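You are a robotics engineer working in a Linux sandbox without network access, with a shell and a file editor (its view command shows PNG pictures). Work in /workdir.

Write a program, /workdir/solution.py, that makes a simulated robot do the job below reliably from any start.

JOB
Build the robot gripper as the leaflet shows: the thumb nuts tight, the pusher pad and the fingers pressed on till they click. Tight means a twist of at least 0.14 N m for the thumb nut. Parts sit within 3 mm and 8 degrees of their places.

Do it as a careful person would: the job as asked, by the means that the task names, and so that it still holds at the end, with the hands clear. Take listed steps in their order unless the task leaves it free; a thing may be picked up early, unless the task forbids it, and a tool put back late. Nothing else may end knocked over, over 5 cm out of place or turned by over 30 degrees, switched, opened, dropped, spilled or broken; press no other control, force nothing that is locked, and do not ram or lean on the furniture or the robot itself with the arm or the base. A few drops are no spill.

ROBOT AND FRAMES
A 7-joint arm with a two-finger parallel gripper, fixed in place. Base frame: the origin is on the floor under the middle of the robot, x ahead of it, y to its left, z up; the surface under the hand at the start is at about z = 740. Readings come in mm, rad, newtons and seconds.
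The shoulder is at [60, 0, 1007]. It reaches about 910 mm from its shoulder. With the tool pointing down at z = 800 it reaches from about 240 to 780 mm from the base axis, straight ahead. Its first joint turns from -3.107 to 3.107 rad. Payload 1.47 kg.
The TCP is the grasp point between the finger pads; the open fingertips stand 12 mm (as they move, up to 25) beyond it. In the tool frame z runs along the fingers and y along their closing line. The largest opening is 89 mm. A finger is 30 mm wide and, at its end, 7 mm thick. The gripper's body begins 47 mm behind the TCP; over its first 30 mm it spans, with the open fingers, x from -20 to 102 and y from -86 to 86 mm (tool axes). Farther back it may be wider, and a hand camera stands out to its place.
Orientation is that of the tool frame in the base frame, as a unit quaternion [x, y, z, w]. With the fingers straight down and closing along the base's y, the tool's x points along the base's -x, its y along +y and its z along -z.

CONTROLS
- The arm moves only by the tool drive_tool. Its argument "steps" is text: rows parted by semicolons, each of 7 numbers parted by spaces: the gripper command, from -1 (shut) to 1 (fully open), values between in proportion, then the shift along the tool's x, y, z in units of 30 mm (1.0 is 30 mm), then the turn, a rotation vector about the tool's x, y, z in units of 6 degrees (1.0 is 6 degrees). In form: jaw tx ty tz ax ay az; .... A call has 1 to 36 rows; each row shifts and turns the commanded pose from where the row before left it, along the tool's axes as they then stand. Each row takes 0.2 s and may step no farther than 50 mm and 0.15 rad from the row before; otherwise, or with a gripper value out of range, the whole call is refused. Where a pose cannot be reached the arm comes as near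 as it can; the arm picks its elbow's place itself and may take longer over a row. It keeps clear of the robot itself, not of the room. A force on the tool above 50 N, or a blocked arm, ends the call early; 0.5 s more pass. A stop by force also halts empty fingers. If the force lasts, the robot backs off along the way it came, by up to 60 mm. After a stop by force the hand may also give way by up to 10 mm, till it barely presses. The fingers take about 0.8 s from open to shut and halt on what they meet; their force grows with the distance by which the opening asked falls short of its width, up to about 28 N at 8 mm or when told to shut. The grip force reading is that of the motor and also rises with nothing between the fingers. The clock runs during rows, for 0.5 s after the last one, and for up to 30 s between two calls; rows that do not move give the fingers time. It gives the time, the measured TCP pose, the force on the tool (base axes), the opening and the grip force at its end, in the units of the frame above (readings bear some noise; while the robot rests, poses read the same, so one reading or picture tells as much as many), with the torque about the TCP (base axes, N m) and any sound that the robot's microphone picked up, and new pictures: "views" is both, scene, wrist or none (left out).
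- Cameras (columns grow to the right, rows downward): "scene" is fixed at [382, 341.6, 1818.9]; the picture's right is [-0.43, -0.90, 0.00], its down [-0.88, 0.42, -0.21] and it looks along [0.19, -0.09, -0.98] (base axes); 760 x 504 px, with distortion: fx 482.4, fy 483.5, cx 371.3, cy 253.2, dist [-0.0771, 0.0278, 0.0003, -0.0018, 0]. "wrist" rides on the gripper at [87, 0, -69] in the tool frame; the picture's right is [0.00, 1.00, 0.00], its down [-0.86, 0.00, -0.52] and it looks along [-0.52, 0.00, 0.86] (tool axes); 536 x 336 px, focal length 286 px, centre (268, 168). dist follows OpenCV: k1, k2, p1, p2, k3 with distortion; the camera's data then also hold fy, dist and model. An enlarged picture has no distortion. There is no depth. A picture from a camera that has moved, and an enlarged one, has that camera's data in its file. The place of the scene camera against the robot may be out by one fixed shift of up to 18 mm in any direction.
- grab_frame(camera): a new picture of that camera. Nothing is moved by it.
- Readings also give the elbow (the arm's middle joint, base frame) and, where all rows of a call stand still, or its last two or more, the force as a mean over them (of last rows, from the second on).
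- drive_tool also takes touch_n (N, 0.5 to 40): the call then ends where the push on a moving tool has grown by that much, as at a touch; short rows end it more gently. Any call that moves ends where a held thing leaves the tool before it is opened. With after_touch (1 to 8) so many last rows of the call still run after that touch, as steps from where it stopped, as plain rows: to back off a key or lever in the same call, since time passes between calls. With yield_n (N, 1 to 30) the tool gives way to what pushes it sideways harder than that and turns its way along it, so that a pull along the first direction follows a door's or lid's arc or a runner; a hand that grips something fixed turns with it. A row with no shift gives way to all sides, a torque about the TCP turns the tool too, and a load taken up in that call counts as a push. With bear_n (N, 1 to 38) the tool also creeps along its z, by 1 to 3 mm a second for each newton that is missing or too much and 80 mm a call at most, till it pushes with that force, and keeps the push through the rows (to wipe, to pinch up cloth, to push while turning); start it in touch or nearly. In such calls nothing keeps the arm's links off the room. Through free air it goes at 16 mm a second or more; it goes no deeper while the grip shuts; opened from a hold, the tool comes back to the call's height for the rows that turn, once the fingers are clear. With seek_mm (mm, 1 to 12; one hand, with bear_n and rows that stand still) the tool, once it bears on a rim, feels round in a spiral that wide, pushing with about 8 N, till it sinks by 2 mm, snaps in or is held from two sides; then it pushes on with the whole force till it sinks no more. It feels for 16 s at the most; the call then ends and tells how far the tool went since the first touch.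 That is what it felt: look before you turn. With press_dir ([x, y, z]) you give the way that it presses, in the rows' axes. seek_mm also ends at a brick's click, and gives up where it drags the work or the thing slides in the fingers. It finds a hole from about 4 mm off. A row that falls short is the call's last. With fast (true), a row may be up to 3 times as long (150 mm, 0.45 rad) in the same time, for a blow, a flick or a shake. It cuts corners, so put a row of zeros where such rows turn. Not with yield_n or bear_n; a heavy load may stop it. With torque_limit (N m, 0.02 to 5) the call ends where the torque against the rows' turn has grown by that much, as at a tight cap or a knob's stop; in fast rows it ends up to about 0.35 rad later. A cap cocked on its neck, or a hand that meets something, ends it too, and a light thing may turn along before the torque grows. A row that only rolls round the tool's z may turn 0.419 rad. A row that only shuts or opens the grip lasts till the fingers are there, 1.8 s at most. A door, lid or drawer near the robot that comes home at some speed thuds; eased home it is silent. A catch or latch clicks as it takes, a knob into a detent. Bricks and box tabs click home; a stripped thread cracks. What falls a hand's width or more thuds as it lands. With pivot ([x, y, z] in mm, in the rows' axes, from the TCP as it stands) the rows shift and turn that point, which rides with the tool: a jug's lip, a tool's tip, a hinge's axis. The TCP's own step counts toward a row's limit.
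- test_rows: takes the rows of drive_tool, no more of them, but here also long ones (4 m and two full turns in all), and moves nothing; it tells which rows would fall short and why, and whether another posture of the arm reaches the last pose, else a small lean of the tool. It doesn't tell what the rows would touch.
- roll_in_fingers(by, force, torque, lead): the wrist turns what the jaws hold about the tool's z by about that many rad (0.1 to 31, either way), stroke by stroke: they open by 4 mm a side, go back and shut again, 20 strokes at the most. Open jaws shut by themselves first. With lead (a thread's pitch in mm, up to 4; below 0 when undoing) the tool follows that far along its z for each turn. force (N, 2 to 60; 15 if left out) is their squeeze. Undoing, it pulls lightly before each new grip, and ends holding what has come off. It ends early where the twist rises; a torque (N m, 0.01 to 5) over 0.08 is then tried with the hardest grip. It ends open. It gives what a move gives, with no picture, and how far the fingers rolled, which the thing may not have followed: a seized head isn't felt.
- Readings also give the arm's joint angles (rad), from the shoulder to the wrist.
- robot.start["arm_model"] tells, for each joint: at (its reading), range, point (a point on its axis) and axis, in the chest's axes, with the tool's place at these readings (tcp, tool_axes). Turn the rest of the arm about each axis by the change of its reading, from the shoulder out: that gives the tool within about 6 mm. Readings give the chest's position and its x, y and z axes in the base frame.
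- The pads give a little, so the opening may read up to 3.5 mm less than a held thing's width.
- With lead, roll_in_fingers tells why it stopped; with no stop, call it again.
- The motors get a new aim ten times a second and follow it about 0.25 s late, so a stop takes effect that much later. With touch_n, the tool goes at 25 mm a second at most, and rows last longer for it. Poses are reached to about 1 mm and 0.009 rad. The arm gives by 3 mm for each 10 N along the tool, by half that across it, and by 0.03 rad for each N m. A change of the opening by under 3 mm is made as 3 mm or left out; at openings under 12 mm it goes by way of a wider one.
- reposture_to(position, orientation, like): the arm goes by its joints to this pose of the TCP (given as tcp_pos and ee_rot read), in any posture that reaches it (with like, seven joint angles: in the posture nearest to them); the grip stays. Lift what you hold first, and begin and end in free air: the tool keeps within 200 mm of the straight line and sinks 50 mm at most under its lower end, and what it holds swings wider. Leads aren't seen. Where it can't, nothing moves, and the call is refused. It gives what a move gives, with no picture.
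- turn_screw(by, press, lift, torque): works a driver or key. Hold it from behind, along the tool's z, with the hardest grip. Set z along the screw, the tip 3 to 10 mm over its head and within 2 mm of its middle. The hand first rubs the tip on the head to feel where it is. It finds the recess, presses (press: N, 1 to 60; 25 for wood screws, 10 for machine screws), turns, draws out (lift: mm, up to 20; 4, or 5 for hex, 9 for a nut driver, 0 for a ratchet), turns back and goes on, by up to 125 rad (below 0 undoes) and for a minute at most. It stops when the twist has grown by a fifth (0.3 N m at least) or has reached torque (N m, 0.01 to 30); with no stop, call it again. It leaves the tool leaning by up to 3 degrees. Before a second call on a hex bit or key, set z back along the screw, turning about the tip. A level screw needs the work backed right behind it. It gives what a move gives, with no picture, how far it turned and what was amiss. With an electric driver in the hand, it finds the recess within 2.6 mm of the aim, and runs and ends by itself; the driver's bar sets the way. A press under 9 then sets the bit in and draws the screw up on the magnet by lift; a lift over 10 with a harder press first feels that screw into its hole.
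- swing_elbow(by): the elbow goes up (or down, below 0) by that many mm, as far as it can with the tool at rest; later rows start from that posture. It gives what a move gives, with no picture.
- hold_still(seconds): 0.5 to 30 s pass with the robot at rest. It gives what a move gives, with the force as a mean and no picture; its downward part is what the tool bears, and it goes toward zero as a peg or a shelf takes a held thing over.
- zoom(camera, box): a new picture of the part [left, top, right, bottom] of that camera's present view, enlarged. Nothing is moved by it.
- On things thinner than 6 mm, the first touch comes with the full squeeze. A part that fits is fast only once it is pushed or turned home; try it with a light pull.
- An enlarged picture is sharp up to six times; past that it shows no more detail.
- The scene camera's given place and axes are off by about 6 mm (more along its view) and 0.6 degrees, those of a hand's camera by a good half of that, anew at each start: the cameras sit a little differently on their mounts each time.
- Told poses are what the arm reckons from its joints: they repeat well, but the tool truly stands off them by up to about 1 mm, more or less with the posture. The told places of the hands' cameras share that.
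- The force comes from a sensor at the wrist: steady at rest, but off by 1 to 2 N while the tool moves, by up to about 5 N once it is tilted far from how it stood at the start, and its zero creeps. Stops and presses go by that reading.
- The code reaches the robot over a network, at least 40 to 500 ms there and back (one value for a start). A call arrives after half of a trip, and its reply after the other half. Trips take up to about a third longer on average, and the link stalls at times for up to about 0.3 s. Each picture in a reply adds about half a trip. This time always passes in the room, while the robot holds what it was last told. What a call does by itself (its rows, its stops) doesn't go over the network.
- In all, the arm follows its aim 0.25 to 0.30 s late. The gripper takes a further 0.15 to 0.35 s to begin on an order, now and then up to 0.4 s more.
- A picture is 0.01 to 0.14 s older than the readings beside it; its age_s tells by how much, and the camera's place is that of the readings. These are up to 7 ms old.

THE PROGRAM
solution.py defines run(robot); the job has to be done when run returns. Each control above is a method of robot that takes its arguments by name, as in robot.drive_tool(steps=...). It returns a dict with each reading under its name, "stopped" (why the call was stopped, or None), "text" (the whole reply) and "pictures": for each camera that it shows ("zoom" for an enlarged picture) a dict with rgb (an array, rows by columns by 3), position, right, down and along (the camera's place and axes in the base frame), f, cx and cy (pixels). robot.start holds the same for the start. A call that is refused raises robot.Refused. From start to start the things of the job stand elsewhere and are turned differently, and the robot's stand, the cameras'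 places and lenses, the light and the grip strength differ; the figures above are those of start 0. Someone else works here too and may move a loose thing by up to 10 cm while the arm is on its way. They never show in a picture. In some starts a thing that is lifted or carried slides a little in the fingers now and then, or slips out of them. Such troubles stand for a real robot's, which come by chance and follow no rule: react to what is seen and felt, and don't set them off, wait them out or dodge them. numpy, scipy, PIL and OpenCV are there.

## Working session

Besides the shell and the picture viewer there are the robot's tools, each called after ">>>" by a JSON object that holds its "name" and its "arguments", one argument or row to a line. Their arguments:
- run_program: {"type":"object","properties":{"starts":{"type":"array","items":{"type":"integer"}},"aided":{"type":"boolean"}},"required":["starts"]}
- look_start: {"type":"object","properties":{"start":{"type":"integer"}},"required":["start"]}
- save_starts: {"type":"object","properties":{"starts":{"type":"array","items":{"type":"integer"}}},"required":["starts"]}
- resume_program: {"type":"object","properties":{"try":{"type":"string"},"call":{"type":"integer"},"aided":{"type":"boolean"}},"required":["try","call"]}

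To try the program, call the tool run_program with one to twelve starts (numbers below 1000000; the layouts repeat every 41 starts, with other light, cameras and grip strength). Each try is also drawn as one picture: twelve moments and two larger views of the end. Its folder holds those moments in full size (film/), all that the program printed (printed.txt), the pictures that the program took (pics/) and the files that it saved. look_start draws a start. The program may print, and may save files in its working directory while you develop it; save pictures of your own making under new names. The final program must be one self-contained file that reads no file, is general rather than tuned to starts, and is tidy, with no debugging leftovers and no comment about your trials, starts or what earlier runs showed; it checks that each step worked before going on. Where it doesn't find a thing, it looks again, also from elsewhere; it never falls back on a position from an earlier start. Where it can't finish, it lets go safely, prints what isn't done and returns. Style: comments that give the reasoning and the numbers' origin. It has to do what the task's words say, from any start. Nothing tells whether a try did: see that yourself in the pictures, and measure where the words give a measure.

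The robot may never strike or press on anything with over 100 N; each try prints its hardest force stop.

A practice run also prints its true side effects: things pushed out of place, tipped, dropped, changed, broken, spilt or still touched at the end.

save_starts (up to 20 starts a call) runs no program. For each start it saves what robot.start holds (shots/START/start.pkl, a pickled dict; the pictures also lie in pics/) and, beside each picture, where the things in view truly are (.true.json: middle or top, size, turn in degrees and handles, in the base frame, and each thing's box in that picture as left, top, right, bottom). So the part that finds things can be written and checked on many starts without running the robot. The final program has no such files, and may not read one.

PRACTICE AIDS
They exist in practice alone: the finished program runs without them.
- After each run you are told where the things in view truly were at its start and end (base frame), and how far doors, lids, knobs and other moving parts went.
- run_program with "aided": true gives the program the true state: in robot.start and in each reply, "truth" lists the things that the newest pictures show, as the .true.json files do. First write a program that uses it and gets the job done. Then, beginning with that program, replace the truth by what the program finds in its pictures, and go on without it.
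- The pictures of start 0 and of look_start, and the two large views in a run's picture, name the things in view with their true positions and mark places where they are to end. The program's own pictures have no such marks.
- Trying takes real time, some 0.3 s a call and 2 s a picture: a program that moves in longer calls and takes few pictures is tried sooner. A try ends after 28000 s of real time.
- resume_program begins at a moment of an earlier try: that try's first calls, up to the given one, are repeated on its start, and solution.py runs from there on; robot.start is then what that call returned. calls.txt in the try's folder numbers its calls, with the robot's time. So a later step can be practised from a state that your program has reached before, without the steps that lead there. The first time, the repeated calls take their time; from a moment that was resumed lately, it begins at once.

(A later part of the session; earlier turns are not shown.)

```bash
cd /workdir; sed -n 1,330p src/d_job.py
```

```text
# ----------------------------------------------------------------------- job

@dataclass(eq=False)
class Step:
    kind: Kind
    host: Kind              # what it goes on ...
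    host_place: np.ndarray  # ... and where that is in the body's frame
    seat: np.ndarray        # the part's place in the host's frame
    lead_in: float          # height above the seat at which it can first touch something
    guided: float           # below this height it has found its way in, and may be pushed firmly
    rest: float             # height at which it is let go
    done: bool = False

    @property
    def place(self):
        return self.host_place @ self.seat


def leaflet():
    """The leaflet's steps in its order; the places and heights follow from the parts' sizes.

    The spring and the cover are let go early, inside their guides, and slide the rest of the way: the fingertips
    would meet the bore's rim and the jaws' ribs. A nut rests on its thread, the pad and a finger on their catches."""
    thirds = [pose(yaw=yaw) for yaw in (0, 120, 240)]
    piston = Step(PISTON, BODY, pose(), pose((0, 0, 26)), 38, 20, 0)
    jaws = [Step(JAW, BODY, pose(), third @ pose((35.9, 0, 48)), 16, 13, 0) for third in thirds]
    fingers = [Step(FINGER, JAW, jaw.place, pose((5, 0, 30)), 8, 7, 1.5) for jaw in jaws]
    return [Step(SPRING, BODY, pose(), pose((0, 0, 24)), 40, 0, 17),
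            piston,
            *jaws,
            Step(COVER, BODY, pose(), pose((0, 0, 64)), 34, 0, 4.5),
            *(Step(NUT, STUD, third @ pose((-45, 0, 64)), pose((0, 0, 8)), 9, 0, 6) for third in thirds),
            Step(PAD, PISTON, piston.place, pose((0, 0, 63)), 9, 7, 1.5),
            *fingers,
            *(Step(SLEEVE, FINGER, finger.place, pose((-7, 0, 16.1)), 21, 18, 0) for finger in fingers)]


# A survey covers the bench within the arm's reach with tiles of about 380 x 240 mm that overlap by a third.
TILES = ((430, (42, 6, -30)), (575, (-32, -7, 19, 45)), (715, (42, 19, -4, -27)))   # radius from the shoulder, bearings
TILE_BOX = (100, 0, 436, 210)       # the part of the picture above the open fingers
HIGH = 1000.0       # with the TCP here the hand may lean and turn freely above the finished gripper (z = 855)
BOARD = 20.0        # thickness of the boards on which the parts are laid out
PLAY = 9.0          # the fingers open this much wider than a part: clear of it, but not into its neighbours
AJAR = 60.0         # opened so far, the fingers hide nothing that is under the TCP
# Where a part doesn't go in, it is tried this far aside (tool x, y). The fits leave 0.4 to 0.9 mm of play,
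# and the pictures tell less along the tool's x, which the camera sees at a slant.
SIDE_STEPS = ((0, 0), (0.9, 0), (-0.9, 0), (0, 0.6), (0, -0.6), (0.9, 0.6), (-0.9, -0.6), (0.9, -0.6), (-0.9, 0.6))
# The job asks for a twist of 0.14 N m, and the reading is good to 0.015. A nut is turned till it reads SNUG;
# where the pads slide before that, TIGHT will do.
TIGHT, SNUG = 0.17, 0.21
TRIES = 8           # for each step: enough for a few slips and for standing a part up


class Job:
    def __init__(self, robot):
        self.robot, self.arm = robot, Arm(robot)
        self.steps = leaflet()
        self.table = 740.0          # as the task gives it, till it is measured
        self.body = None
        self.calibrated = False
        self.first, self.tiles = [], []     # the views of the first survey and of the last
        self.leads, self.emptied = {}, []   # what the last survey shows, and the places emptied since
        self.held = None                    # the held part in the tool's frame
        self.origins = []                   # (kind, pose) for each part that the fingers went for

    # ---- finding

    def overlook(self, radius, azimuth):
        """Leaning by 20 degrees, the hand has its camera look almost straight down, from 420 mm above the bench."""
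        self.arm.go(hand(SHOULDER + apply(pose(yaw=azimuth), (min(radius, 720) - 58, 0, 58)), azimuth, 20))

    def overlook_at(self, T):
        self.arm.rise(HIGH)
        self.arm.set_opening(FULLY_OPEN)
        self.overlook(apart(T, pose(SHOULDER)), bearing(T))

    def survey(self, shift=0):
        """Takes the tiles; shifted ones lie between the others, so that a thing is seen from elsewhere."""
        self.arm.rise(HIGH)
        self.arm.unwind(hand(SHOULDER + apply(pose(yaw=20), (380, 0, 58)), 20, 20))
        self.arm.set_opening(FULLY_OPEN)
        self.tiles, self.leads, self.emptied = [], {}, []
        for radius, azimuths in TILES:
            for azimuth in azimuths:
                self.overlook(radius - 6 * abs(shift), azimuth + shift)
                self.tiles.append(self.arm.photo(TILE_BOX))
        self.first = self.first or self.tiles

    def shape_of(self, kind):
        return self.assembly() if kind is BODY else kind.shape

    def sightings(self, kind, level):
        """Those of the last survey, one for each place (no two parts' middles are within 15 mm). The sure ones
        come first, and of them the nearest to the body, so that a part isn't carried over its fellows."""
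        if (kind, level) not in self.leads:
            found = [s for tile in self.tiles for s in tile.search(kind, self.shape_of(kind), self.table + level)]
            found = [s for s in found if s is best_of(o for o in found if apart(o.pose, s.pose) < 15)]
            self.leads[kind, level] = sorted((s for s in found if s.support > LIKELY), key=lambda s: (
                max(SURE - s.support, 0), -s.support if kind is BODY else apart(s.pose, self.body)))
        return self.leads[kind, level]

    def examine(self, kind, T, margin):
        """(view, sighting) of a thing that a survey has placed at T, which it does to about 5 mm.
        From that far, one on the bench looks much like one on a board, so the lower level is tried as well."""
        view = self.arm.photo_of(kind.box(T), margin)
        sigma = (3, 3, 0 if self.calibrated else 0.7, 0, 0, 5)
        drops = (0, BOARD) if T[2, 3] > self.table + BOARD - 1 else (0,)
        return view, best_of(view.locate(kind, self.shape_of(kind), raised(W, -drop), 8, sigma)
                             for W in kind.look_alikes(T) for drop in drops)

    def loose_ones(self, kind):
        """Poses at which the last survey shows one on a board or on the bench; a doubtful one gets a closer look."""
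        for level in (0,) if kind is BODY else (BOARD, 0):
            for T, support in self.sightings(kind, level):
                fitted = kind is not BODY and apart(T, self.body) < BODY.radius + 8
                if fitted or any(apart(T, E) < 15 for E in self.emptied):
                    continue
                T = raised(T, self.table + level - T[2, 3])
                if support < SURE:
                    self.overlook_at(T)
                    T, support = self.examine(kind, T, 12)[1]
                if support > (LIKELY if kind is BODY else CLEAR):       # the body is never touched on this alone
                    yield T

    def candidates(self, kind):
        """Goes through the survey at hand and then, for as long as the caller asks, three new ones."""
        yield from self.loose_ones(kind)
        for shift in (0, 10, -10):
            self.survey(shift)
            if kind.fallen and self.origins and not shift:
                self.check_strays(kind)
            yield from self.loose_ones(kind)
            if kind is COVER:
                yield from self.propped_up(kind)

    def calibrate(self, body):
        """Measures the body's pose, the bench's height and the camera's error together. Seen from one place
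        they can't be told apart, but the camera's error turns and leans with the hand."""
        arm, views, matches = self.arm, [], []
        x = np.zeros(12)        # the nudges of the camera and of the body
        # The camera is told to about 3 mm and 0.4 degrees, worse along its view; the body stands level.
        sigma = (3, 3, 6, 0.4, 0.4, 0.4, 10, 10, 1.5, 0.1, 0.1, 5)
        for turn, lean in ((0, 30), (0, 0), (110, 0), (-110, 0)):
            now = body @ nudge(x[6:])
            arm.go(hand(apply(now, (0, 0, 64)), bearing(body) + turn, lean) @ pose((5, 0, -105)))
            view = arm.photo_of(apply(now, around(BODY.radius, 64)), 12)
            seen = view.locate(BODY, BODY.shape, now, 12, (10, 10, 6, 0, 0, 5))
            seen = view.fit(BODY.shape, seen.pose, (3, 3, 3, 1, 1, 1))
            if seen.support < CLEAR:
                raise Setback("the body isn't where it was seen")
            views.append(view)
            matches.append(view.match(BODY.shape, seen.pose, 2.5))
            for scale in (50, 10, 2, 0.7, 0.5):
                x = solve(matches, lambda x: [(v, inv(v.told @ nudge(x[:6])) @ body @ nudge(x[6:])) for v in views],
                          sigma, x, scale)
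            arm.correction = nudge(x[:6])
        body = body @ nudge(x[6:])
        for view in views:
            view.camera = view.told @ arm.correction
            if view.support(BODY.shape, body) < 0.2:       # one pose has to suit all four views, however loosely
                arm.correction = np.eye(4)
                raise Setback("the body was moved between two views")
        self.body, self.table, self.calibrated = pose(body[:3, 3], yaw_of(body)), body[2, 3], True
        self.leads = {}
        for tile in self.tiles:
            tile.camera = tile.told @ arm.correction

    def find_body(self):
        for T in self.candidates(BODY):
            try:
                if self.calibrated:
                    self.body = T
                    self.stand_over(raised(T, 64))
                    self.see_assembly()
                else:
                    self.calibrate(T)
                return
            except Setback:
                self.body = None
        raise DeadEnd("the body wasn't found")

    # ---- the assembly so far

    def assembly(self):
        shape = Shape().include(BODY.shape, pose())
        for step in self.steps:
            if step.done and step.kind is not SPRING:
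                shape.include(fitted_cover_shape() if step.kind is COVER else step.kind.shape, step.place)
        return shape

    def top(self):
        return self.table + max([BODY.height] + [s.place[2, 3] + s.kind.height for s in self.steps if s.done])

    def travel(self, goal, floor=None):
        """To the goal; on the way the TCP stays above floor, or so high that the fingertips clear the assembly
        by 20 mm."""
        floor = floor or self.top() + 45
        self.arm.go(lifted(self.arm.aim, floor), lifted(goal, floor), goal)
        if norm(self.arm.at[:3, 3] - goal[:3, 3]) > 5:
            raise Setback("the arm fell short of its goal")

    def stand_over(self, T):
        """With empty fingers above a place on the assembly, so high that the camera has the whole top in view."""
        self.arm.set_opening(AJAR)
        self.travel(hand((*T[:2, 3], max(self.top() + 60, T[2, 3] + 90)), bearing(T)))

    def in_the_way(self):
        return [(self.arm.load.shape, self.arm.at @ self.held)] if self.arm.load else []

    def see_assembly(self):
        """Measures the body's pose anew: it stands loose, and slides under about 7 N."""
        view = self.arm.photo_of(apply(self.body, around(BODY.radius, 66)), 3)
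        body = pose((*self.body[:2, 3], self.table), yaw_of(self.body))
        seen = view.locate(BODY, self.assembly(), body, 5, (2, 2, 0.3, 0, 0, 2), self.in_the_way())
        if seen.support < CHANCE:
            self.body = None
            raise Setback("the body isn't where it was")
        self.body = seen.pose

    def see_on_assembly(self, kind, T, sigma):
        view = self.arm.photo_of(kind.box(T), 5)
        others = [(s.kind.shape, self.body @ s.place) for s in self.steps if s.done and s.kind not in (kind, SPRING)]
        if kind is not STUD:
            others.append((BODY.shape, self.body))
        return view.locate(kind, kind.shape, T, 3, sigma, self.in_the_way() + others)

    def seat_of(self, step):
        """The step's seat as the pictures show it now. The hosts have about 1 mm of play, so each is looked at."""
        self.see_assembly()
        host = self.body @ step.host_place
        if step.host is not BODY:
            seen = self.see_on_assembly(step.host, host, (1, 1, 0.3, 0, 0, 1))
            if seen.support > LIKELY:
                host = seen.pose
        return host @ step.seat

    def sits(self, kind, T, slack=3):
        """Whether the part is seen at T, within slack in height. The job allows 3 mm and 8 degrees. Sideways
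        the fits hold a part closer than that, and the bound only has to take in the picture's own error."""
        seen = self.see_on_assembly(kind, T, (1 if kind is JAW else 0.5, 0.5, 2, 0, 0, 2))     # a jaw can slide
        off = twist(inv(T) @ seen.pose)
        return seen.support > LIKELY and norm(off[:2]) < 3.5 and abs(off[2]) < slack and abs(off[5]) < 5

    def is_on(self, kind, seat):
        """Whether the part is on its seat, if not yet fast: a nut may stand anywhere on its 6 mm of thread,
        and the pad and a finger stand 1.5 mm proud till they click."""
        if kind is NUT:
            return self.sits(kind, raised(seat, 4), 6)
        return self.sits(kind, seat, 4.5 if kind in (PAD, FINGER) else 3)

    # ---- taking a part

    def plan(self, step, T, view=None):
        """(tool pose at the part, the part's pose in the tool, its turn on the seat), or None if out of reach.

        The hand leans no more than its reach needs. Of the grips that are left it takes the one with the least
        turn of the wrist, unless the view shows something where the fingers would come down."""
        kind, seat = step.kind, self.body @ step.place
        turns = [pose(yaw=yaw) for yaw in np.arange(0, 360, kind.period or 360)]
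        for lean in np.arange(0, 41, 5):
            options = []
            for side, tilt in grid((0, 180), (lean, -lean) if kind.period == 360 else lean):
                # Leaning fingers (15 mm to each side) hold the part nearer their low corner, so that it dips less.
                shift = -7 * np.clip(tilt / 10, -1, 1)
                height = max(kind.tips, kind.floor + (15 - abs(shift)) * np.sin(np.radians(lean)))
                grip = (hand((kind.middle, 0, height), side + 90 * (kind is COVER), tilt)
                        @ pose((-shift, 0, -tip_reach(kind.width))))
                turn = min(turns, key=lambda turn: abs(wrist_turn(seat @ turn @ grip)))
                place = seat @ turn @ grip
                if kind.period:
                    picks = [T @ other @ grip for other in turns]
                else:
                    picks = [pose(T[:3, 3], bearing(T) - side + yaw) @ grip for yaw in span(90, 30)]
                for pick in picks:
                    if all(map(in_reach, (pick, raised(pick, 30), place, raised(place, 80)))):
                        cost = max(abs(wrist_turn(pick)), abs(wrist_turn(place))) + 0.1 * abs(wrist_turn(pick))
                        if view and not kind.period and kind is not PISTON:     # the piston is held high up
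                            # Shadows make up to 4 % of clutter; 10 % more outweighs any turn.
                            cost += 2000 * max(0.0, view.clutter(kind, T, pick) - 0.04)
                        options.append((cost, pick, inv(grip), turn))
            if options:
                return min(options, key=lambda option: option[0])[1:]
        return None

    def approach(self, kind, T, pick):
        """Takes a close look at the part from 70 mm short of the grip, where the fingers clear the tallest part.
        For a round one, which can be gripped any way round, the view takes in the ground about it."""
        self.arm.set_opening(kind.width + PLAY)
        self.travel(pick @ pose((0, 0, -70)))
        return self.examine(kind, T, 12 if kind.period else 24)

    def take(self, kind, pick, held):
        """Comes down on a part, grips it and lifts it clear. 5 N is a touch: the force reads 2 N off in motion."""
        arm = self.arm
        if abs(wrist_turn(pick) - wrist_turn(arm.aim)) > 20:
            arm.go(pick @ pose((0, 0, -70)))
        if arm.go(pick @ pose((0, 0, -30)), pick, step=10, touch_n=5):
            arm.grip(0)
            if arm.grips(kind):
                arm.load = kind
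                # The pads centre and square the part; the rest of the arm's miss stays in the grip.
                self.held = nudge(twist(inv(arm.at) @ pick) * (1, 0, 1, 0, 1, 0)) @ held
                arm.go(raised(pick, 30), step=15)       # straight up, as the spring stands over a dowel
                return
            arm.grip(kind.width + PLAY)
        arm.go(pick @ pose((0, 0, -70)))
        raise Setback(f"the fingers didn't get the {kind.name}")

    def fetch(self, step):
        """Finds the step's part and lifts it. Returns how it is to be turned on its seat."""
        kind = step.kind
        for T in self.candidates(kind):
            if plan := self.plan(step, T):
                view, (T, support) = self.approach(kind, T, plan[0])
                if support > LIKELY and (plan := self.plan(step, T, view)):
                    pick, held, turn = plan
                    self.origins.append((kind, pick @ held))
                    self.take(kind, pick, held)
                    self.emptied.append(T)
                    return turn
        raise DeadEnd(f"no {kind.name} was found within reach")

    def let_go(self):
        arm, kind = self.arm, self.arm.load
        arm.go(arm.at)      # takes the load off, so that the hand doesn't spring forward
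        arm.load = None
        arm.grip(kind.width + (3 if kind is COVER else PLAY))   # beside the cover's boss stand the jaws' pins
        arm.go(raised(arm.aim, 25), step=12)
```

```bash
cd /workdir; sed -n 330,620p src/d_job.py; cat dev/drop.py dev/drop2.py dev/hook.py
```

```text
        arm.go(raised(arm.aim, 25), step=12)

    def put_back(self):
        """Stands the held part where it came from or, if the arm doesn't get there, on what is under it."""
        arm, origin = self.arm, self.origins[-1][1]
        goal = origin @ inv(self.held)
        with suppress(Setback):
            self.travel(raised(goal, 15), self.top() + 25 + goal[2, 3] - origin[2, 3])
        if arm.load:
            arm.sink(raised(arm.aim, goal[2, 3] - BOARD - 3 - arm.aim[2, 3]), 5, 2)
            self.let_go()

    # ---- parts that have fallen

    def propped_up(self, kind):
        """The cover is so wide that it tends to come down with one side on another part or on a board's edge.
        On something 16 to 20 mm high it slants by about 12 degrees, and its middle is raised by 10 mm."""
        free = (3, 3, 5, 4, 4, 5)
        found = [tile.locate(kind, kind.shape, T @ nudge((0, 0, 0, *slant)), 8, free)
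                 for tile, level in itertools.product(self.tiles, (BOARD, 0))
                 for T, _ in tile.search(kind, kind.shape, self.table + level + 10, 1)
                 for slant in around(12, 0)[::2] if apart(T, self.body) > BODY.radius + 8]
        if found and (seen := best_of(found)).support > SURE:
            self.overlook_at(seen.pose)
            yield self.arm.photo_of(kind.box(seen.pose), 8).locate(kind, kind.shape, seen.pose, 4, free).pose

    def strays(self, kind):
        """Where such parts were taken from, and where something has turned up since the first survey beside
        a way to the body; a part that falls from that height bounces or rolls up to about 120 mm."""
        leads, places = [pose(T[:3, 3]) for other, T in self.origins[::-1] if other in (kind, *kind.fallen)], []
        ways = np.vstack([np.linspace(T[:2, 3], self.body[:2, 3]) for _, T in self.origins])
        for before, tile in zip(self.first, self.tiles):
            for T in map(pose, tile.changes(before, self.table + BOARD + 10)):
                # The assembly and its shadow change, too.
                clear = apart(T, self.body) > 90 and tile.sees([T[:3, 3]], [(self.assembly(), self.body)])[0]
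                if clear and norm(ways - T[:2, 3], axis=1).min() < 120:
                    leads.append(T)
        for T in leads:
            if all(apart(T, P) > 30 for P in places):       # one close look takes in 30 mm to each side
                places.append(T)
        return places

    def check_strays(self, kind):
        """Looks closely at each stray, and stands it up if it looks more like a fallen part than an upright one."""
        levels = (self.table + BOARD, self.table)
        for T in self.strays(kind):
            self.overlook_at(T)
            view = self.arm.photo_of(apply(T, around(kind.height / 2 + 30, 0)), 0)
            upright = [(other, s) for other in {step.kind for step in self.steps if not step.done} for z in levels
                       for s in view.search(other, other.shape, z, 2)]
            for way, W, support in view.readings(kind, T, levels)[:3]:
                rivals = [s.support for other, s in upright if apart(s.pose, W) < other.radius + 12]
                if lies(way, support, LIKELY, *rivals):
                    level = min(levels, key=lambda z: abs(z - W[2, 3]))
                    self.stand_up(kind, way, pose((*W[:2, 3], level), yaw_of(W)))

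    def swing_over(self, T):
        """High above T, in a posture that leaves the joints room for an unusual turn or lean."""
        self.arm.rise(HIGH)
        self.arm.unwind(raised(T, HIGH - 40 - T[2, 3]))

    def stand_up(self, kind, way, guess):
        """If a close look bears out that the part lies that way, takes it and tips it up."""
        # The hand leans forward to take the part, so that it needn't lie flat to set it down.
        # The fingers' low corners stay 2 mm above the ground.
        grips = [hand((way.middle, 0, 2 + 15 * np.sin(np.radians(lean))), 0, -lean)
                 @ pose((0, 0, -tip_reach(way.width))) for lean in (20, 10)]
        poses = sorted((guess @ pose(yaw=yaw) for yaw in np.arange(0, 360, way.period or 45)),
                       key=lambda T: abs(wrist_turn(T)))
        options = [(grip, T) for grip in grips for T in poses if in_reach(T @ grip)]
        if not options:
            return
        # If this place has been tried before, a neighbour may have stood in the hand's way.
        grip, guess = options[sum(other is way and apart(T, guess) < 10 for other, T in self.origins) % len(options)]
        self.swing_over(guess @ grip)
        view, (T, support) = self.approach(way, guess, guess @ grip)
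        upright = view.locate(kind, kind.shape, raised(guess, T[2, 3] - guess[2, 3]), 8, (3, 3, 0, 0, 0, 5))
        # Were it on another level than is thought, it would seem shifted from this slant.
        if lies(way, support, CLEAR, upright.support) and apart(T, guess) < 4:
            self.origins.append((way, T))
            self.take(way, T @ grip, inv(grip))
            self.tip_up(way, T, grip)
            raise Setback(f"a {way.name} had to be stood up")

    def tip_up(self, kind, T, grip):
        """Sets the held part down at T, tipped up by 75 degrees; from there it settles on its underside."""
        def outwards(P):
            return abs(bearing(P) - bearing(self.body))

        arm, tipped = self.arm, pose(pitch=-75)
        lowest = apply(tipped, [*kind.shape.points, apply(grip, (-15, 0, tip_reach(kind.width)))])[:, 2].min()
        puts = [pose(T[:3, 3] - (0, 0, lowest), bearing(T) + yaw) @ tipped @ grip for yaw in span(100, 20)]
        # Laid so flat, the wrist trails far behind the part. The room isn't known, so it has to stay on the
        # body's side, over ground that the arm has already crossed.
        puts = [P for P in puts if in_reach(P) and outwards(P @ pose((0, 0, -WRIST_BACK))) < outwards(T) + 10]
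        for put in sorted(puts, key=lambda put: abs(stretch(put) - 480)):       # the elbow half bent, if it can be
            if arm.load:
                with suppress(Setback):
                    self.swing_over(put)
                    arm.sink(raised(put, 100), 10, 10)
                    arm.sink(raised(put, -3), 4, 3)
                    if arm.at[2, 3] < put[2, 3] + 4:    # else the hand has met something this way round
                        self.let_go()

    # ---- putting a part on

    def see_held(self, doubt):
        """Measures how the part lies in the fingers. Between the pads it can only slide and swing, and the
        cover turn. One picture tells depth to about 1 mm only, so unless there is doubt a shift is put down
        to the likeliest cause, a slide down the fingers by up to 8 mm."""
        def look(T, trials, sigma):
            T = view.scan(kind.shape, T, trials, 0.6, axes=pads)
            return view.fit(kind.shape, T, sigma, 1.2, axes=pads)

        kind = self.arm.load
        view = self.arm.photo_of(kind.box(self.arm.at @ self.held), 8)
        T, pads, turns = view.tool @ self.held, view.tool @ pose((0, 0, 15)), kind is COVER
        seen = look(T, grid(0, span(0.6, 0.6), np.arange(-1.2, 8, 0.4), 0, 0, span(6 * turns, 0.5)),
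                    (0.08, 0.3, 0.25, 0, 0.2, turns))
        if doubt or seen.support < CLEAR:
            slides = grid(span(6, 0.6), 0, np.arange(-4.2, 9, 0.6), 0, 0, span(6 * turns, 1))
            other = best_of(look(pads @ pose(pitch=swing) @ inv(pads) @ T, slides, (1, 0.3, 1, 0, 1, turns))
                            for swing in span(24, 3))
            if other.support > seen.support + (0 if doubt else 0.15):   # the freer fit always gains a little
                seen = other
        if seen.support < CHANCE:
            raise Setback(f"the {kind.name} isn't seen in the fingers")
        self.held = inv(view.tool) @ seen.pose

    def insert(self, step, goal):
        """Lowers the held part towards the tool pose goal. Returns whether it went in."""
        arm = self.arm
        # Aiming 3.5 mm too deep makes a light push, by the arm's give. Not where the fingertips would touch.
        deepest = step.rest - (0 if step.kind in (SPRING, COVER) else 3.5)
        for side_step in SIDE_STEPS:
            aim = pose(apply(pose(yaw=heading_of(goal)), (*side_step, 0))) @ goal
            arm.go(raised(aim, step.lead_in + 8), raised(aim, step.lead_in + 3))
            # Gently at first: a part that stands on a rim swings in the fingers under about 10 N.
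            arm.sink(raised(aim, deepest), 6, 2)
            if step.rest + 1.2 < arm.at[2, 3] - aim[2, 3] < step.guided:
                arm.sink(raised(aim, deepest - 3), 16, 2)
            if arm.at[2, 3] - aim[2, 3] < step.rest + 2.3:      # on a rim it stands 3 mm higher at least
                return True
            arm.go(raised(aim, step.lead_in + 8))
        return False

    def bring(self, step):
        """Fetches the part and leaves it on its seat, which is returned. Part and seat are measured from one
        place, 25 mm above the assembly, so that the errors of the arm and the camera largely cancel."""
        kind, arm = step.kind, self.arm
        turn = self.fetch(step)
        for doubt in (False, True, True):
            seat = self.body @ step.place @ turn
            hover = raised(seat, self.top() + 25 - seat[2, 3]) @ inv(self.held)
            if kind is COVER:       # held right above the body it would hide it
                hover = pose(apply(pose(yaw=heading_of(hover)), (-90, 0, 0))) @ hover
            self.travel(hover, hover[2, 3])
            self.see_held(doubt)
            seat = self.seat_of(step)
            goal = seat @ turn @ inv(self.held)
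            arm.go(raised(goal, self.top() + 25 - seat[2, 3]))
            if self.insert(step, goal):
                left = arm.at
                self.let_go()
                opening = arm.opening
                arm.set_opening(AJAR)
                arm.go(raised(goal, 55))
                if self.is_on(kind, seat) or arm.clicked:       # what has clicked home mustn't be pulled
                    return seat
                arm.set_opening(opening)        # most likely it stands cocked where it was left: off again
                self.take(kind, left, self.held)
                arm.go(raised(left, step.lead_in + 30))
        raise Setback(f"the {kind.name} doesn't go in")

    # ---- making it fast

    def press_home(self, kind, T):
        """Presses on the part's top with shut fingers, harder each time, till it clicks."""
        arm = self.arm
        top = hand(apply(T, (-7 * (kind is FINGER), 0, kind.height + tip_reach(0))), heading_of(arm.aim))
        # A finger's post stands 7 mm off its middle and is 37 mm high: only a push that slants outwards
        # bears on both pins alike.
        slant = 0.15 * T[:3, 0] * (kind is FINGER)
        # The arm gives by 1 mm for about 1.6 N, so the depths below make 20 to 38 N; push fits need up to 30.
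        # As it gives, the hand would drift away from the shoulder by 0.3 mm for each mm, so it aims inwards.
        way = apply(pose(yaw=bearing(top)), (-0.3, 0, -1)) + slant
        arm.set_opening(0)
        arm.go(raised(top, 30), raised(top, 3), step=8)
        for depth in (13, 17, 21, 24):
            if not arm.clicked:
                unloaded = np.array(arm.reading["ft_force"])
                arm.sink(pose(depth * way) @ top, 38, 1.5)
                force = np.array(arm.reading["ft_force"]) - unloaded
                if force[2] > 10:   # next time gives way to most of what was felt sideways, beyond the slant
                    way[:2] += 0.75 * (force[:2] / force[2] + slant[:2])
                arm.go(raised(top, 3), step=6)
        arm.go(raised(top, 20))
        arm.set_opening(AJAR)
        arm.go(raised(top, 45))
        if not arm.clicked:
            raise Setback(f"the {kind.name} didn't click")

    def stroke(self):
        """Turns the nut between the fingers by up to 250 degrees. Returns the most twist that it bore at rest."""
        arm, twists = self.arm, [0.0]
        unloaded = arm.reading["ft_torque"][2]
        arm.grip(0)
        if arm.grips(NUT) and not arm.go(arm.aim @ pose(yaw=250), torque_limit=0.1):    # running free takes 0.02 N m
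            # In motion the twist reads too high, so the rest goes by steps of 3 degrees, each 0.04 N m at most.
            # The pads may first slide round the knurl by 45 degrees till they bite.
            while twists[-1] < SNUG and len(twists) < 30 and wrist_turn(arm.aim) > -155:
                arm.drive([arm.aim @ pose(yaw=3)])
                twists.append(arm.reading["ft_torque"][2] - unloaded)
        return max(twists)

    def tighten(self, T):
        """Turns the nut down to its seat T; its 6 mm of thread take nine strokes. Between them the fingers open
        less than roll_in_fingers would open them, as their corners then brush the cover's boss."""
        arm, loose, most = self.arm, NUT.width + 5.5, 0.0
        # The fingertips stay at one height, 8 mm up, and the knurl (4 to 14 mm up) slides down between the pads.
        grip = hand(apply(T, (0, 0, 8 + tip_reach(NUT.width))), bearing(T))
        wound = grip @ pose(yaw=-125)
        arm.set_opening(loose)
        arm.go(raised(wound, 25))
        if arm.go(wound, step=5, touch_n=5):
            for _ in range(12):
                most = max(most, self.stroke())
                arm.grip(loose)
                if most >= SNUG:
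                    break
                arm.go(wound)
        arm.go(raised(arm.aim, 60))
        arm.set_opening(AJAR)
        arm.unwind(raised(grip, 58))
        if most < TIGHT:
            raise Setback(f"the {NUT.name} didn't get tight")
        print(f"A {NUT.name} is tight at {most:.2f} N m.")

    # ---- the steps

    def attempt(self, step, again):
        """Does what is left of the step, and checks each part of it in a picture."""
        kind, seat = step.kind, None
        if self.body is None:
            self.find_body()
        if again:       # the part may be on its seat already, where it hides its host
            self.stand_over(self.body @ step.place)
            self.see_assembly()
            seat = self.body @ step.place
        if seat is None or not self.is_on(kind, seat):
            self.arm.clicked = False
            seat = self.bring(step)
        if kind is NUT:
            self.tighten(seat)
        elif kind in (PAD, FINGER) and not self.arm.clicked:
            self.press_home(kind, seat)
        if kind in (NUT, PAD, FINGER) and not self.sits(kind, seat):
            raise Setback(f"the {kind.name} isn't home")

    def complete(self, step):
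        for again in range(TRIES):
            try:
                self.attempt(step, again)
                step.done = True
                return
            except Setback as setback:
                print(f"Setback: {setback}.")
                self.tiles, self.leads = [], {}     # things may have moved
                if self.arm.load:
                    with suppress(Setback):
                        self.put_back()
        raise DeadEnd(f"the {step.kind.name} couldn't be fitted")


def run(robot):
    job = Job(robot)
    try:
        for step in job.steps:
            job.complete(step)
        print("The gripper is built.")
    except DeadEnd as reason:       # the fingers are empty by then
        print(f"Stopped: {reason}. Not done:", ", ".join(step.kind.name for step in job.steps if not step.done))
    with suppress(Setback):
        job.arm.rise(HIGH)

# ---- practice only: let each part go once on its way, to exercise the recovery
_travel=Job.travel; DROPPED=set(); CUR=[None]; RNG=[None]; FR=(0.05,0.65)
_complete2=Job.complete
def complete2(job,s):
    CUR[0]=s
    if RNG[0] is None: RNG[0]=np.random.default_rng(int(abs(job.robot.start['tcp_pos'][0]*1000+job.robot.start['tcp_pos'][1]*77)))
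    try: _complete2(job,s)
    except DeadEnd as e:
        print('DEADEND',e)
        if s.kind in (SPRING,PISTON,JAW,COVER): raise
        if s.kind is FINGER: job.steps[job.steps.index(s)+3].skip=True
Job.complete=lambda job,s: None if getattr(s,'skip',0) else complete2(job,s)
def travel(job,goal,floor=None):
    a=job.arm; s=CUR[0]
    if a.load is s.kind and s not in DROPPED and not RESUME:
        DROPPED.add(s)
        if RNG[0].random()<PDROP:
            floor=floor or job.top()+45
            up=lifted(a.aim,floor); P=a.path(a.aim,up,35); Q=a.path(up,lifted(goal,floor),35)
            f=RNG[0].uniform(*FR); n=len(P)+int(f*len(Q))-2; poses=(P+Q)[:min(n+5,36)]
            rows=[[-1 if i<n else -0.0,*(twist(inv(A)@B)/(30,30,30,6,6,6))] for i,(A,B) in enumerate(zip([a.aim,*poses],poses))]
            LOG(f'DROP {s.kind.name} f={f:.2f}'); a.jaw=0.0
            a.call(a.robot.drive_tool,poses[-1],steps="; ".join(" ".join(f"{v:.5f}" for v in r) for r in rows))
            a.load=None; raise Setback(f'dropped the {s.kind.name}')
    return _travel(job,goal,floor)
Job.travel=travel
PDROP=0.6
PDROP=0.8; FR=(0.0,0.6)
# per start: the first half (spring to cover), or the small parts alone, which need only be taken and put back
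MODE=[None]
_attempt3=Job.attempt
def attempt3(job,s,again):
    if MODE[0] is None: MODE[0]=int(RNG[0].random()*100)
    if job.body is None: job.find_body()
    job.fetch(s); a=job.arm
    seat=job.body@s.place; hover=raised(seat,job.top()+60-seat[2,3])@inv(job.held)
    if s not in DROPPED:
        hover=pose(hover[:3,3]-a.aim[:3,3])@a.aim
        job.travel(hover,hover[2,3])
    job.see_held(False)
    print('GOT',s.kind.name); job.put_back(); job.tiles,job.leads=[],{}

# ---- either the first half with drops, or small parts: take, drop, find again, take, put back
def run(robot):
    global PDROP
    SPY[0]=Spy(robot); job=Job(SPY[0])
    rng=RNG[0]=np.random.default_rng(int(abs(robot.start['tcp_pos'][0]*1000+robot.start['tcp_pos'][1]*77)))
    small=rng.random()<0.5
    if small: Job.attempt=attempt3
    for i in ([6,10,13,7,11,14,8,12,15] if small else range(6)):
        s=CUR[0]=job.steps[i]; LOG(f'=== step {i} {s.kind.name} at call {SPY[0].n} real {int(time.time()-T0)}')
        PDROP=0.35 if s.kind is JAW else 1
        if time.time()-T0>1700: break
        try: _complete(job,s)
        except DeadEnd as e:
            print('DEADEND',e)
            if not small:
                if s.kind is not SPRING: break
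                s.done=True
        if small: s.done=False
    job.arm.rise(HIGH)


# ---- dev hooks
import pickle, time
np.set_printoptions(precision=2,suppress=True,linewidth=200)
def draw(view,items,scale=1):
    im=cv2.resize(view.rgb,None,fx=scale,fy=scale,interpolation=cv2.INTER_CUBIC)
    for k,it in enumerate(items):
        P,u,n=view.edges(*it)
        for p in u: cv2.circle(im,tuple(np.round(((p+.5)*scale-.5)*16).astype(int)),16,[(255,0,255),(0,255,0),(0,255,255)][k%3],-1,cv2.LINE_AA,4)
    return im
def save(ims,path,cols=2):
    h=max(i.shape[0] for i in ims);w=max(i.shape[1] for i in ims); m=np.zeros((h*((len(ims)+cols-1)//cols),w*cols,3),np.uint8)
    for k,i in enumerate(ims): m[k//cols*h:k//cols*h+i.shape[0],k%cols*w:k%cols*w+i.shape[1]]=i
    cv2.imwrite(path,m[...,::-1])
KINDS={'gripper body':BODY,'red spring':SPRING,'piston':PISTON,'base jaw':JAW,'gripper cover':COVER,'thumb nut':NUT,'pusher pad':PAD,'gripper finger':FINGER,'grip sleeve':SLEEVE}
```

```bash
cd /workdir; ls runs | tail -40; for s in 052_start87 052_start89 052_start92 052_start99 052_start106 052_start108 051_start87 051_start89 051_start92 051_start99 051_start106 051_start108; do [ -d runs/$s ] && { echo "== $s"; cat runs/$s/printed.txt | head -30; }; done; cat dev/trace.py
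```

```text
045_start53
045_start54
045_start55
045_start56
045_start59
046_start50
047_start50
048_start42
049_start20
049_start21
049_start22
049_start23
049_start24
049_start25
049_start26
049_start27
049_start28
049_start29
050_start21
050_start22
050_start24
050_start25
051_start103
051_start106
051_start82
051_start85
051_start89
051_start94
052_start101
052_start103
052_start106
052_start108
052_start110
052_start83
052_start85
052_start87
052_start89
052_start92
052_start96
052_start99
== 052_start87
#37 Setback: the thumb nut slipped out of the fingers.
#82 GOT thumb nut
#119 Setback: the finger slipped out of the fingers.
#153 GOT finger
#190 Setback: the sleeve slipped out of the fingers.
#233 Setback: a fallen sleeve had to be stood up.
#271 GOT sleeve
#324 Setback: the thumb nut slipped out of the fingers.
#374 GOT thumb nut
#417 Setback: the finger slipped out of the fingers.
#455 GOT finger
#498 Setback: the sleeve slipped out of the fingers.
#542 GOT sleeve
#603 Setback: the thumb nut slipped out of the fingers.
#648 Setback: the fingers didn't get the fallen thumb nut.
#679 Setback: the fingers didn't get the fallen thumb nut.
#730 Setback: the robot refused a move (it found no way there; nothing moved).
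#764 Setback: the fingers didn't get the fallen thumb nut.
#828 GOT thumb nut
== 052_start89
#37 Setback: the spring slipped out of the fingers.
#88 Setback: the piston slipped out of the fingers.
#124 Setback: the fingers didn't get the fallen piston.
#174 Setback: a fallen piston had to be stood up.
#213 Setback: the fingers didn't get the fallen piston.
#263 Setback: a fallen piston had to be stood up.
#302 Setback: the fingers didn't get the fallen piston.
#352 Setback: a fallen piston had to be stood up.
#391 Setback: the fingers didn't get the fallen piston.
#391 DEADEND the piston couldn't be fitted
== 052_start92
#37 Setback: the thumb nut slipped out of the fingers.
#69 GOT thumb nut
#104 Setback: the finger slipped out of the fingers.
#138 Setback: the fingers didn't get the finger.
#170 Setback: the fingers didn't get the finger.
#202 Setback: the fingers didn't get the finger.
#234 Setback: the fingers didn't get the finger.
#266 Setback: the fingers didn't get the finger.
#300 Setback: the fingers didn't get the finger.
#332 Setback: the fingers didn't get the finger.
#332 DEADEND the finger couldn't be fitted
#364 Setback: the sleeve slipped out of the fingers.
#398 GOT sleeve
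#442 Setback: the thumb nut slipped out of the fingers.
#478 GOT thumb nut
#519 Setback: the fingers didn't get the finger.
#553 Setback: the fingers didn't get the finger.
#587 Setback: the fingers didn't get the finger.
#623 Setback: the fingers didn't get the finger.
#657 Setback: the fingers didn't get the finger.
#693 Setback: the fingers didn't get the finger.
#727 Setback: the fingers didn't get the finger.
#761 Setback: the fingers didn't get the finger.
#761 DEADEND the finger couldn't be fitted
== 052_start99
#37 Setback: the thumb nut slipped out of the fingers.
#69 Setback: the fingers didn't get the thumb nut.
#109 Setback: a fallen thumb nut had to be stood up.
#145 Setback: the fingers didn't get the fallen thumb nut.
#176 Setback: the fingers didn't get the fallen thumb nut.
#207 Setback: the fingers didn't get the fallen thumb nut.
#238 Setback: the fingers didn't get the fallen thumb nut.
#269 Setback: the fingers didn't get the fallen thumb nut.
#269 DEADEND the thumb nut couldn't be fitted
#327 Setback: the finger slipped out of the fingers.
#378 Setback: the fingers didn't get the fallen finger.
#409 Setback: the fingers didn't get the fallen finger.
#440 Setback: the fingers didn't get the fallen finger.
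#471 Setback: the fingers didn't get the fallen finger.
#502 Setback: the fingers didn't get the fallen finger.
#533 Setback: the fingers didn't get the fallen finger.
#564 Setback: the fingers didn't get the fallen finger.
#564 DEADEND the finger couldn't be fitted
#610 Setback: the sleeve slipped out of the fingers.
#658 GOT sleeve
#694 Setback: the fingers didn't get the fallen thumb nut.
#725 Setback: the fingers didn't get the fallen thumb nut.
#760 Setback: a fallen thumb nut had to be stood up.
#796 Setback: the fingers didn't get the fallen thumb nut.
#827 Setback: the fingers didn't get the fallen thumb nut.
#858 Setback: the fingers didn't get the fallen thumb nut.
#889 Setback: the fingers didn't get the fallen thumb nut.
#920 Setback: the fingers didn't get the fallen thumb nut.
#920 DEADEND the thumb nut couldn't be fitted
== 052_start106
#37 Setback: the thumb nut slipped out of the fingers.
#73 GOT thumb nut
#112 Setback: the finger slipped out of the fingers.
#146 GOT finger
#185 Setback: the sleeve slipped out of the fingers.
#219 GOT sleeve
#262 Setback: the thumb nut slipped out of the fingers.
#300 GOT thumb nut
#341 Setback: the finger slipped out of the fingers.
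#376 Setback: the fingers didn't get the fallen finger.
#407 Setback: the fingers didn't get the fallen finger.
#438 Setback: the fingers didn't get the fallen finger.
#469 Setback: the fingers didn't get the fallen finger.
#500 Setback: the fingers didn't get the fallen finger.
#531 Setback: the fingers didn't get the fallen finger.
#562 Setback: the fingers didn't get the fallen finger.
#562 DEADEND the finger couldn't be fitted
#603 Setback: the sleeve slipped out of the fingers.
#642 GOT sleeve
#692 Setback: the thumb nut slipped out of the fingers.
#734 GOT thumb nut
== 052_start108
#37 Setback: the thumb nut slipped out of the fingers.
#71 GOT thumb nut
#108 Setback: the finger slipped out of the fingers.
#157 Setback: a fallen finger had to be stood up.
#195 GOT finger
#233 Setback: the fingers didn't get the fallen sleeve.
#264 Setback: the fingers didn't get the fallen sleeve.
#295 Setback: the fingers didn't get the fallen sleeve.
#326 Setback: the fingers didn't get the fallen sleeve.
#357 Setback: the fingers didn't get the fallen sleeve.
#388 Setback: the fingers didn't get the fallen sleeve.
#419 Setback: the fingers didn't get the fallen sleeve.
#450 Setback: the fingers didn't get the fallen sleeve.
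#450 DEADEND the sleeve couldn't be fitted
#496 Setback: the thumb nut slipped out of the fingers.
#543 Setback: the fingers didn't get the fallen thumb nut.
#574 Setback: the fingers didn't get the fallen thumb nut.
#605 Setback: the fingers didn't get the fallen thumb nut.
#636 Setback: the fingers didn't get the fallen thumb nut.
#667 Setback: the fingers didn't get the fallen thumb nut.
#698 Setback: the fingers didn't get the fallen thumb nut.
#729 Setback: the fingers didn't get the fallen thumb nut.
#729 DEADEND the thumb nut couldn't be fitted
#771 Setback: the finger slipped out of the fingers.
#809 GOT finger
== 051_start89
#53 Setback: the piston slipped out of the fingers.
#122 Setback: the jaw slipped out of the fingers.
#175 Setback: the jaw slipped out of the fingers.
#234 Setback: the cover slipped out of the fingers.
#315 DEADEND no cover was found within reach
#315 Stopped: no cover was found within reach. Not done: cover, thumb nut, thumb nut, thumb nut, pusher pad, finger, finger, finger, sleeve, sleeve, sleeve
== 051_start106
#37 Setback: the spring slipped out of the fingers.
#162 DEADEND no spring was found within reach
#162 Stopped: no spring was found within reach. Not done: spring, piston, jaw, jaw, jaw, cover, thumb nut, thumb nut, thumb nut, pusher pad, finger, finger, finger, sleeve, sleeve, sleeve

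# ---- dev tracing
import os
class Spy:
    def __init__(s,r,n0=0): s.r=r; s.start=r.start; s.Refused=r.Refused; s.n=n0; s.last=r.start; s.truth=r.start.get('truth')
    def __getattr__(s,name):
        f=getattr(s.r,name)
        def g(**k):
            s.n+=1
            o=f(**k)
            if o.get('truth'): s.truth=o['truth']; pickle.dump(o['truth'],open(f'truth{s.n:03d}.pkl','wb'))
            if 'tcp_pos' in o:
                opt={a:b for a,b in k.items() if a not in('steps','position','orientation','like')}
                snd=[l for l in o['text'].split('\n') if 'sound' in l.lower() or 'hear' in l.lower() or 'click' in l.lower()]
                LOG(f"  #{s.n} {name[:5]} {k['steps'].count(';')+1 if 'steps' in k else ''} {opt or ''} t={o['clock']:.0f} p={np.array(o['tcp_pos'])} F={np.array(o['ft_force'])} w={o['gripper_width']} M={o['ft_torque'][2]} G={o['finger_force']} {(o['stopped'] or '').replace('the force on the tool changed by as much as was asked','TOUCH').split('; the commanded')[0]} {snd or ''}")
                if opt and set(opt)-{'touch_n','torque_limit'}: LOG('     TEXT',o['text'].split('chest axes')[-1].replace('\n',' | ')[90:600])
            return o
        return g
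_log=open('trace.txt','w')
def LOG(*a): _print(*a,file=_log,flush=True)
_print=print
def print(*a): _print(f'#{SPY[0].n}',*a); LOG('!!!',*a)
T0=time.time(); _n=[0]; SPY=[None]
def plain(sh): return dict(vars(sh),solids=[tuple(x) for x in sh.solids])
def keep(self,kind,shape,T,s,reach,sigma,screens):
    _n[0]+=1
    LOG(f"  v{_n[0]:03d} {kind.name} sup={s.support:.2f} at={s.pose[:3,3]} yaw={yaw_of(s.pose):.1f} d={twist(inv(T)@s.pose)} px/mm={self.scale(T):.1f}")
    im=draw(self,[(shape,s.pose,screens)]); cv2.putText(im,f'{_n[0]} {kind.name} {s.support:.2f}',(4,16),0,.55,(255,255,0),2)
    cv2.imwrite(f'v{_n[0]:03d}.jpg',im[...,::-1])
    pickle.dump(dict(rgb=self.rgb,f=self.f,centre=self.centre,camera=self.camera,told=self.told,tool=getattr(self,'tool',None),kind=kind.name,T=T,pose=s.pose,reach=reach,sigma=sigma,shape=plain(shape),screens=[(plain(a),b) for a,b in [*self.screens,*screens]]),open(f'v{_n[0]:03d}.pkl','wb'))
_locate=View.locate
def locate(self,kind,shape,T,reach,sigma,screens=()):
    s=_locate(self,kind,shape,T,reach,sigma,screens); keep(self,kind,shape,T,s,reach,sigma,screens)
    return s
View.locate=locate
ALLK=[BODY,SPRING,PISTON,JAW,COVER,NUT,PAD,FINGER,SLEEVE]
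def tile_dict(t): return dict(rgb=t.rgb,f=t.f,cx=t.centre[0]+.5,cy=t.centre[1]+.5,right=t.told[:3,0],down=t.told[:3,1],along=t.told[:3,2],position=t.told[:3,3])
ALLK+=[w for k in ALLK for w in k.fallen]
SIMPLE=(int,float,bool,type(None),np.ndarray,np.floating)
def dump(job,i,name=None):
    a=job.arm
    st=dict(i=i,n=SPY[0].n,arm={k:v for k,v in vars(a).items() if k in('jaw','aim','correction','picture','mounts','clicked')},
      job={k:v for k,v in vars(job).items() if isinstance(v,SIMPLE) or k=='emptied'},origins=[(ALLK.index(k),T) for k,T in job.origins],
      tiles=[tile_dict(t) for t in job.tiles],known=[tile_dict(t) for t in job.first],done=[s.done for s in job.steps])
    pickle.dump(st,open(name or f'state{i:02d}.pkl','wb'))
_init=Job.__init__
def init(job,robot):
    if not RESUME: return _init(job,robot)
    st=pickle.load(open(RESUME,'rb'))
    robot.start=dict(robot.start); robot.start['pictures']={'wrist':st['arm']['picture']}; robot.n=st['n']
    _init(job,robot); vars(job.arm).update(st['arm']); vars(job).update(st['job'])
    job.tiles=[View(t,job.arm.correction) for t in st['tiles']]; job.origins=[(ALLK[k],T) for k,T in st.get('origins',[])]
    job.first=[View(t,job.arm.correction) for t in st.get('known',[])]
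    for s,p in zip(job.steps,st['done']):
        s.done=p
        if p and SKIP and s.kind is NUT: s.seat=raised(s.seat,6)
Job.__init__=init
_complete=Job.complete
def complete(job,s):
    i=job.steps.index(s)
    if s.done or i>LAST: return
    dump(job,i); LOG(f'=== step {i} {s.kind.name} at call {SPY[0].n} real {int(time.time()-T0)}')
    _complete(job,s)
    if SKIP and s.kind is NUT: s.seat=raised(s.seat,6)
Job.complete=complete
_attempt=Job.attempt
def attempt(job,s,again):
    if again:
        dump(job,job.steps.index(s),f'retry{SPY[0].n:03d}.pkl'); LOG(f'=== retry at call {SPY[0].n}')
    if SKIP and s.kind is NUT:
        try: return _attempt(job,s,again)
        except Skip: return
    return _attempt(job,s,again)
Job.attempt=attempt
class Skip(Exception): pass
_tighten=Job.tighten
def tighten(job,T):
    if SKIP: raise Skip()
    return _tighten(job,T)
Job.tighten=tighten
_see_held=Job.see_held
def see_held(job,doubt):
    h=job.held; k=job.arm.load; _see_held(job,doubt); v=LASTV[0]; T=v.tool@job.held
    keep(v,k,k.shape,v.tool@h,Sighting(T,v.support(k.shape,T)),0,None,[]); LOG('  held moved',job.held[:3,3]-h[:3,3],twist(job.held@inv(h))[3:])
LASTV=[None]; _photo=Arm.photo
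def photo(a,box): LASTV[0]=_photo(a,box); return LASTV[0]
Arm.photo=photo
Job.see_held=see_held
_plan=Job.plan
def plan(job,step,T,view=None):
    p=_plan(job,step,T,view)
    if view and p: LOG(f'  plan wrist={wrist_turn(p[0]):.0f} lean={np.degrees(np.arccos(min(1,-p[0][2,2]))):.0f} clutter={view.clutter(step.kind,T,p[0]):.2f}')
    return p
Job.plan=plan
_cal=Job.calibrate
def cal(job,b):
    sup=View.support; out=[]
    def spy(v,*a): out.append(sup(v,*a)); return out[-1]
    View.support=spy
    try: _cal(job,b)
    finally: View.support=sup; LOG('cal',twist(job.arm.correction),job.table,np.array(out[-4:]))
Job.calibrate=cal
_readings=View.readings
def readings(v,kind,near,levels):
    View.locate=_locate
    try: R=_readings(v,kind,near,levels)
    finally: View.locate=locate
    U=max([0]+[s.support for z in levels for s in v.search(kind,kind.shape,z,1) if apart(s.pose,near)<kind.radius+12])
    LOG('stray',kind.name,near[:2,3].round(),f'U={U:.2f}',' | '.join(f"{kind.fallen.index(w)}@{T[2,3]-740:.0f} {s:.2f}" for w,T,s in R[:3]))
    if R: keep(v,R[0][0],R[0][0].shape,R[0][1],Sighting(*R[0][1:]),0,None,[])
    return R
View.readings=readings
_su=Job.stand_up
def su(job,k,w,T): LOG('STAND',k.name,k.fallen.index(w),T[:3,3],round(yaw_of(T))); _su(job,k,w,T)
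Job.stand_up=su
_run=run
def run(robot):
    SPY[0]=Spy(robot); _run(SPY[0]); LOG('END real',int(time.time()-T0))
```

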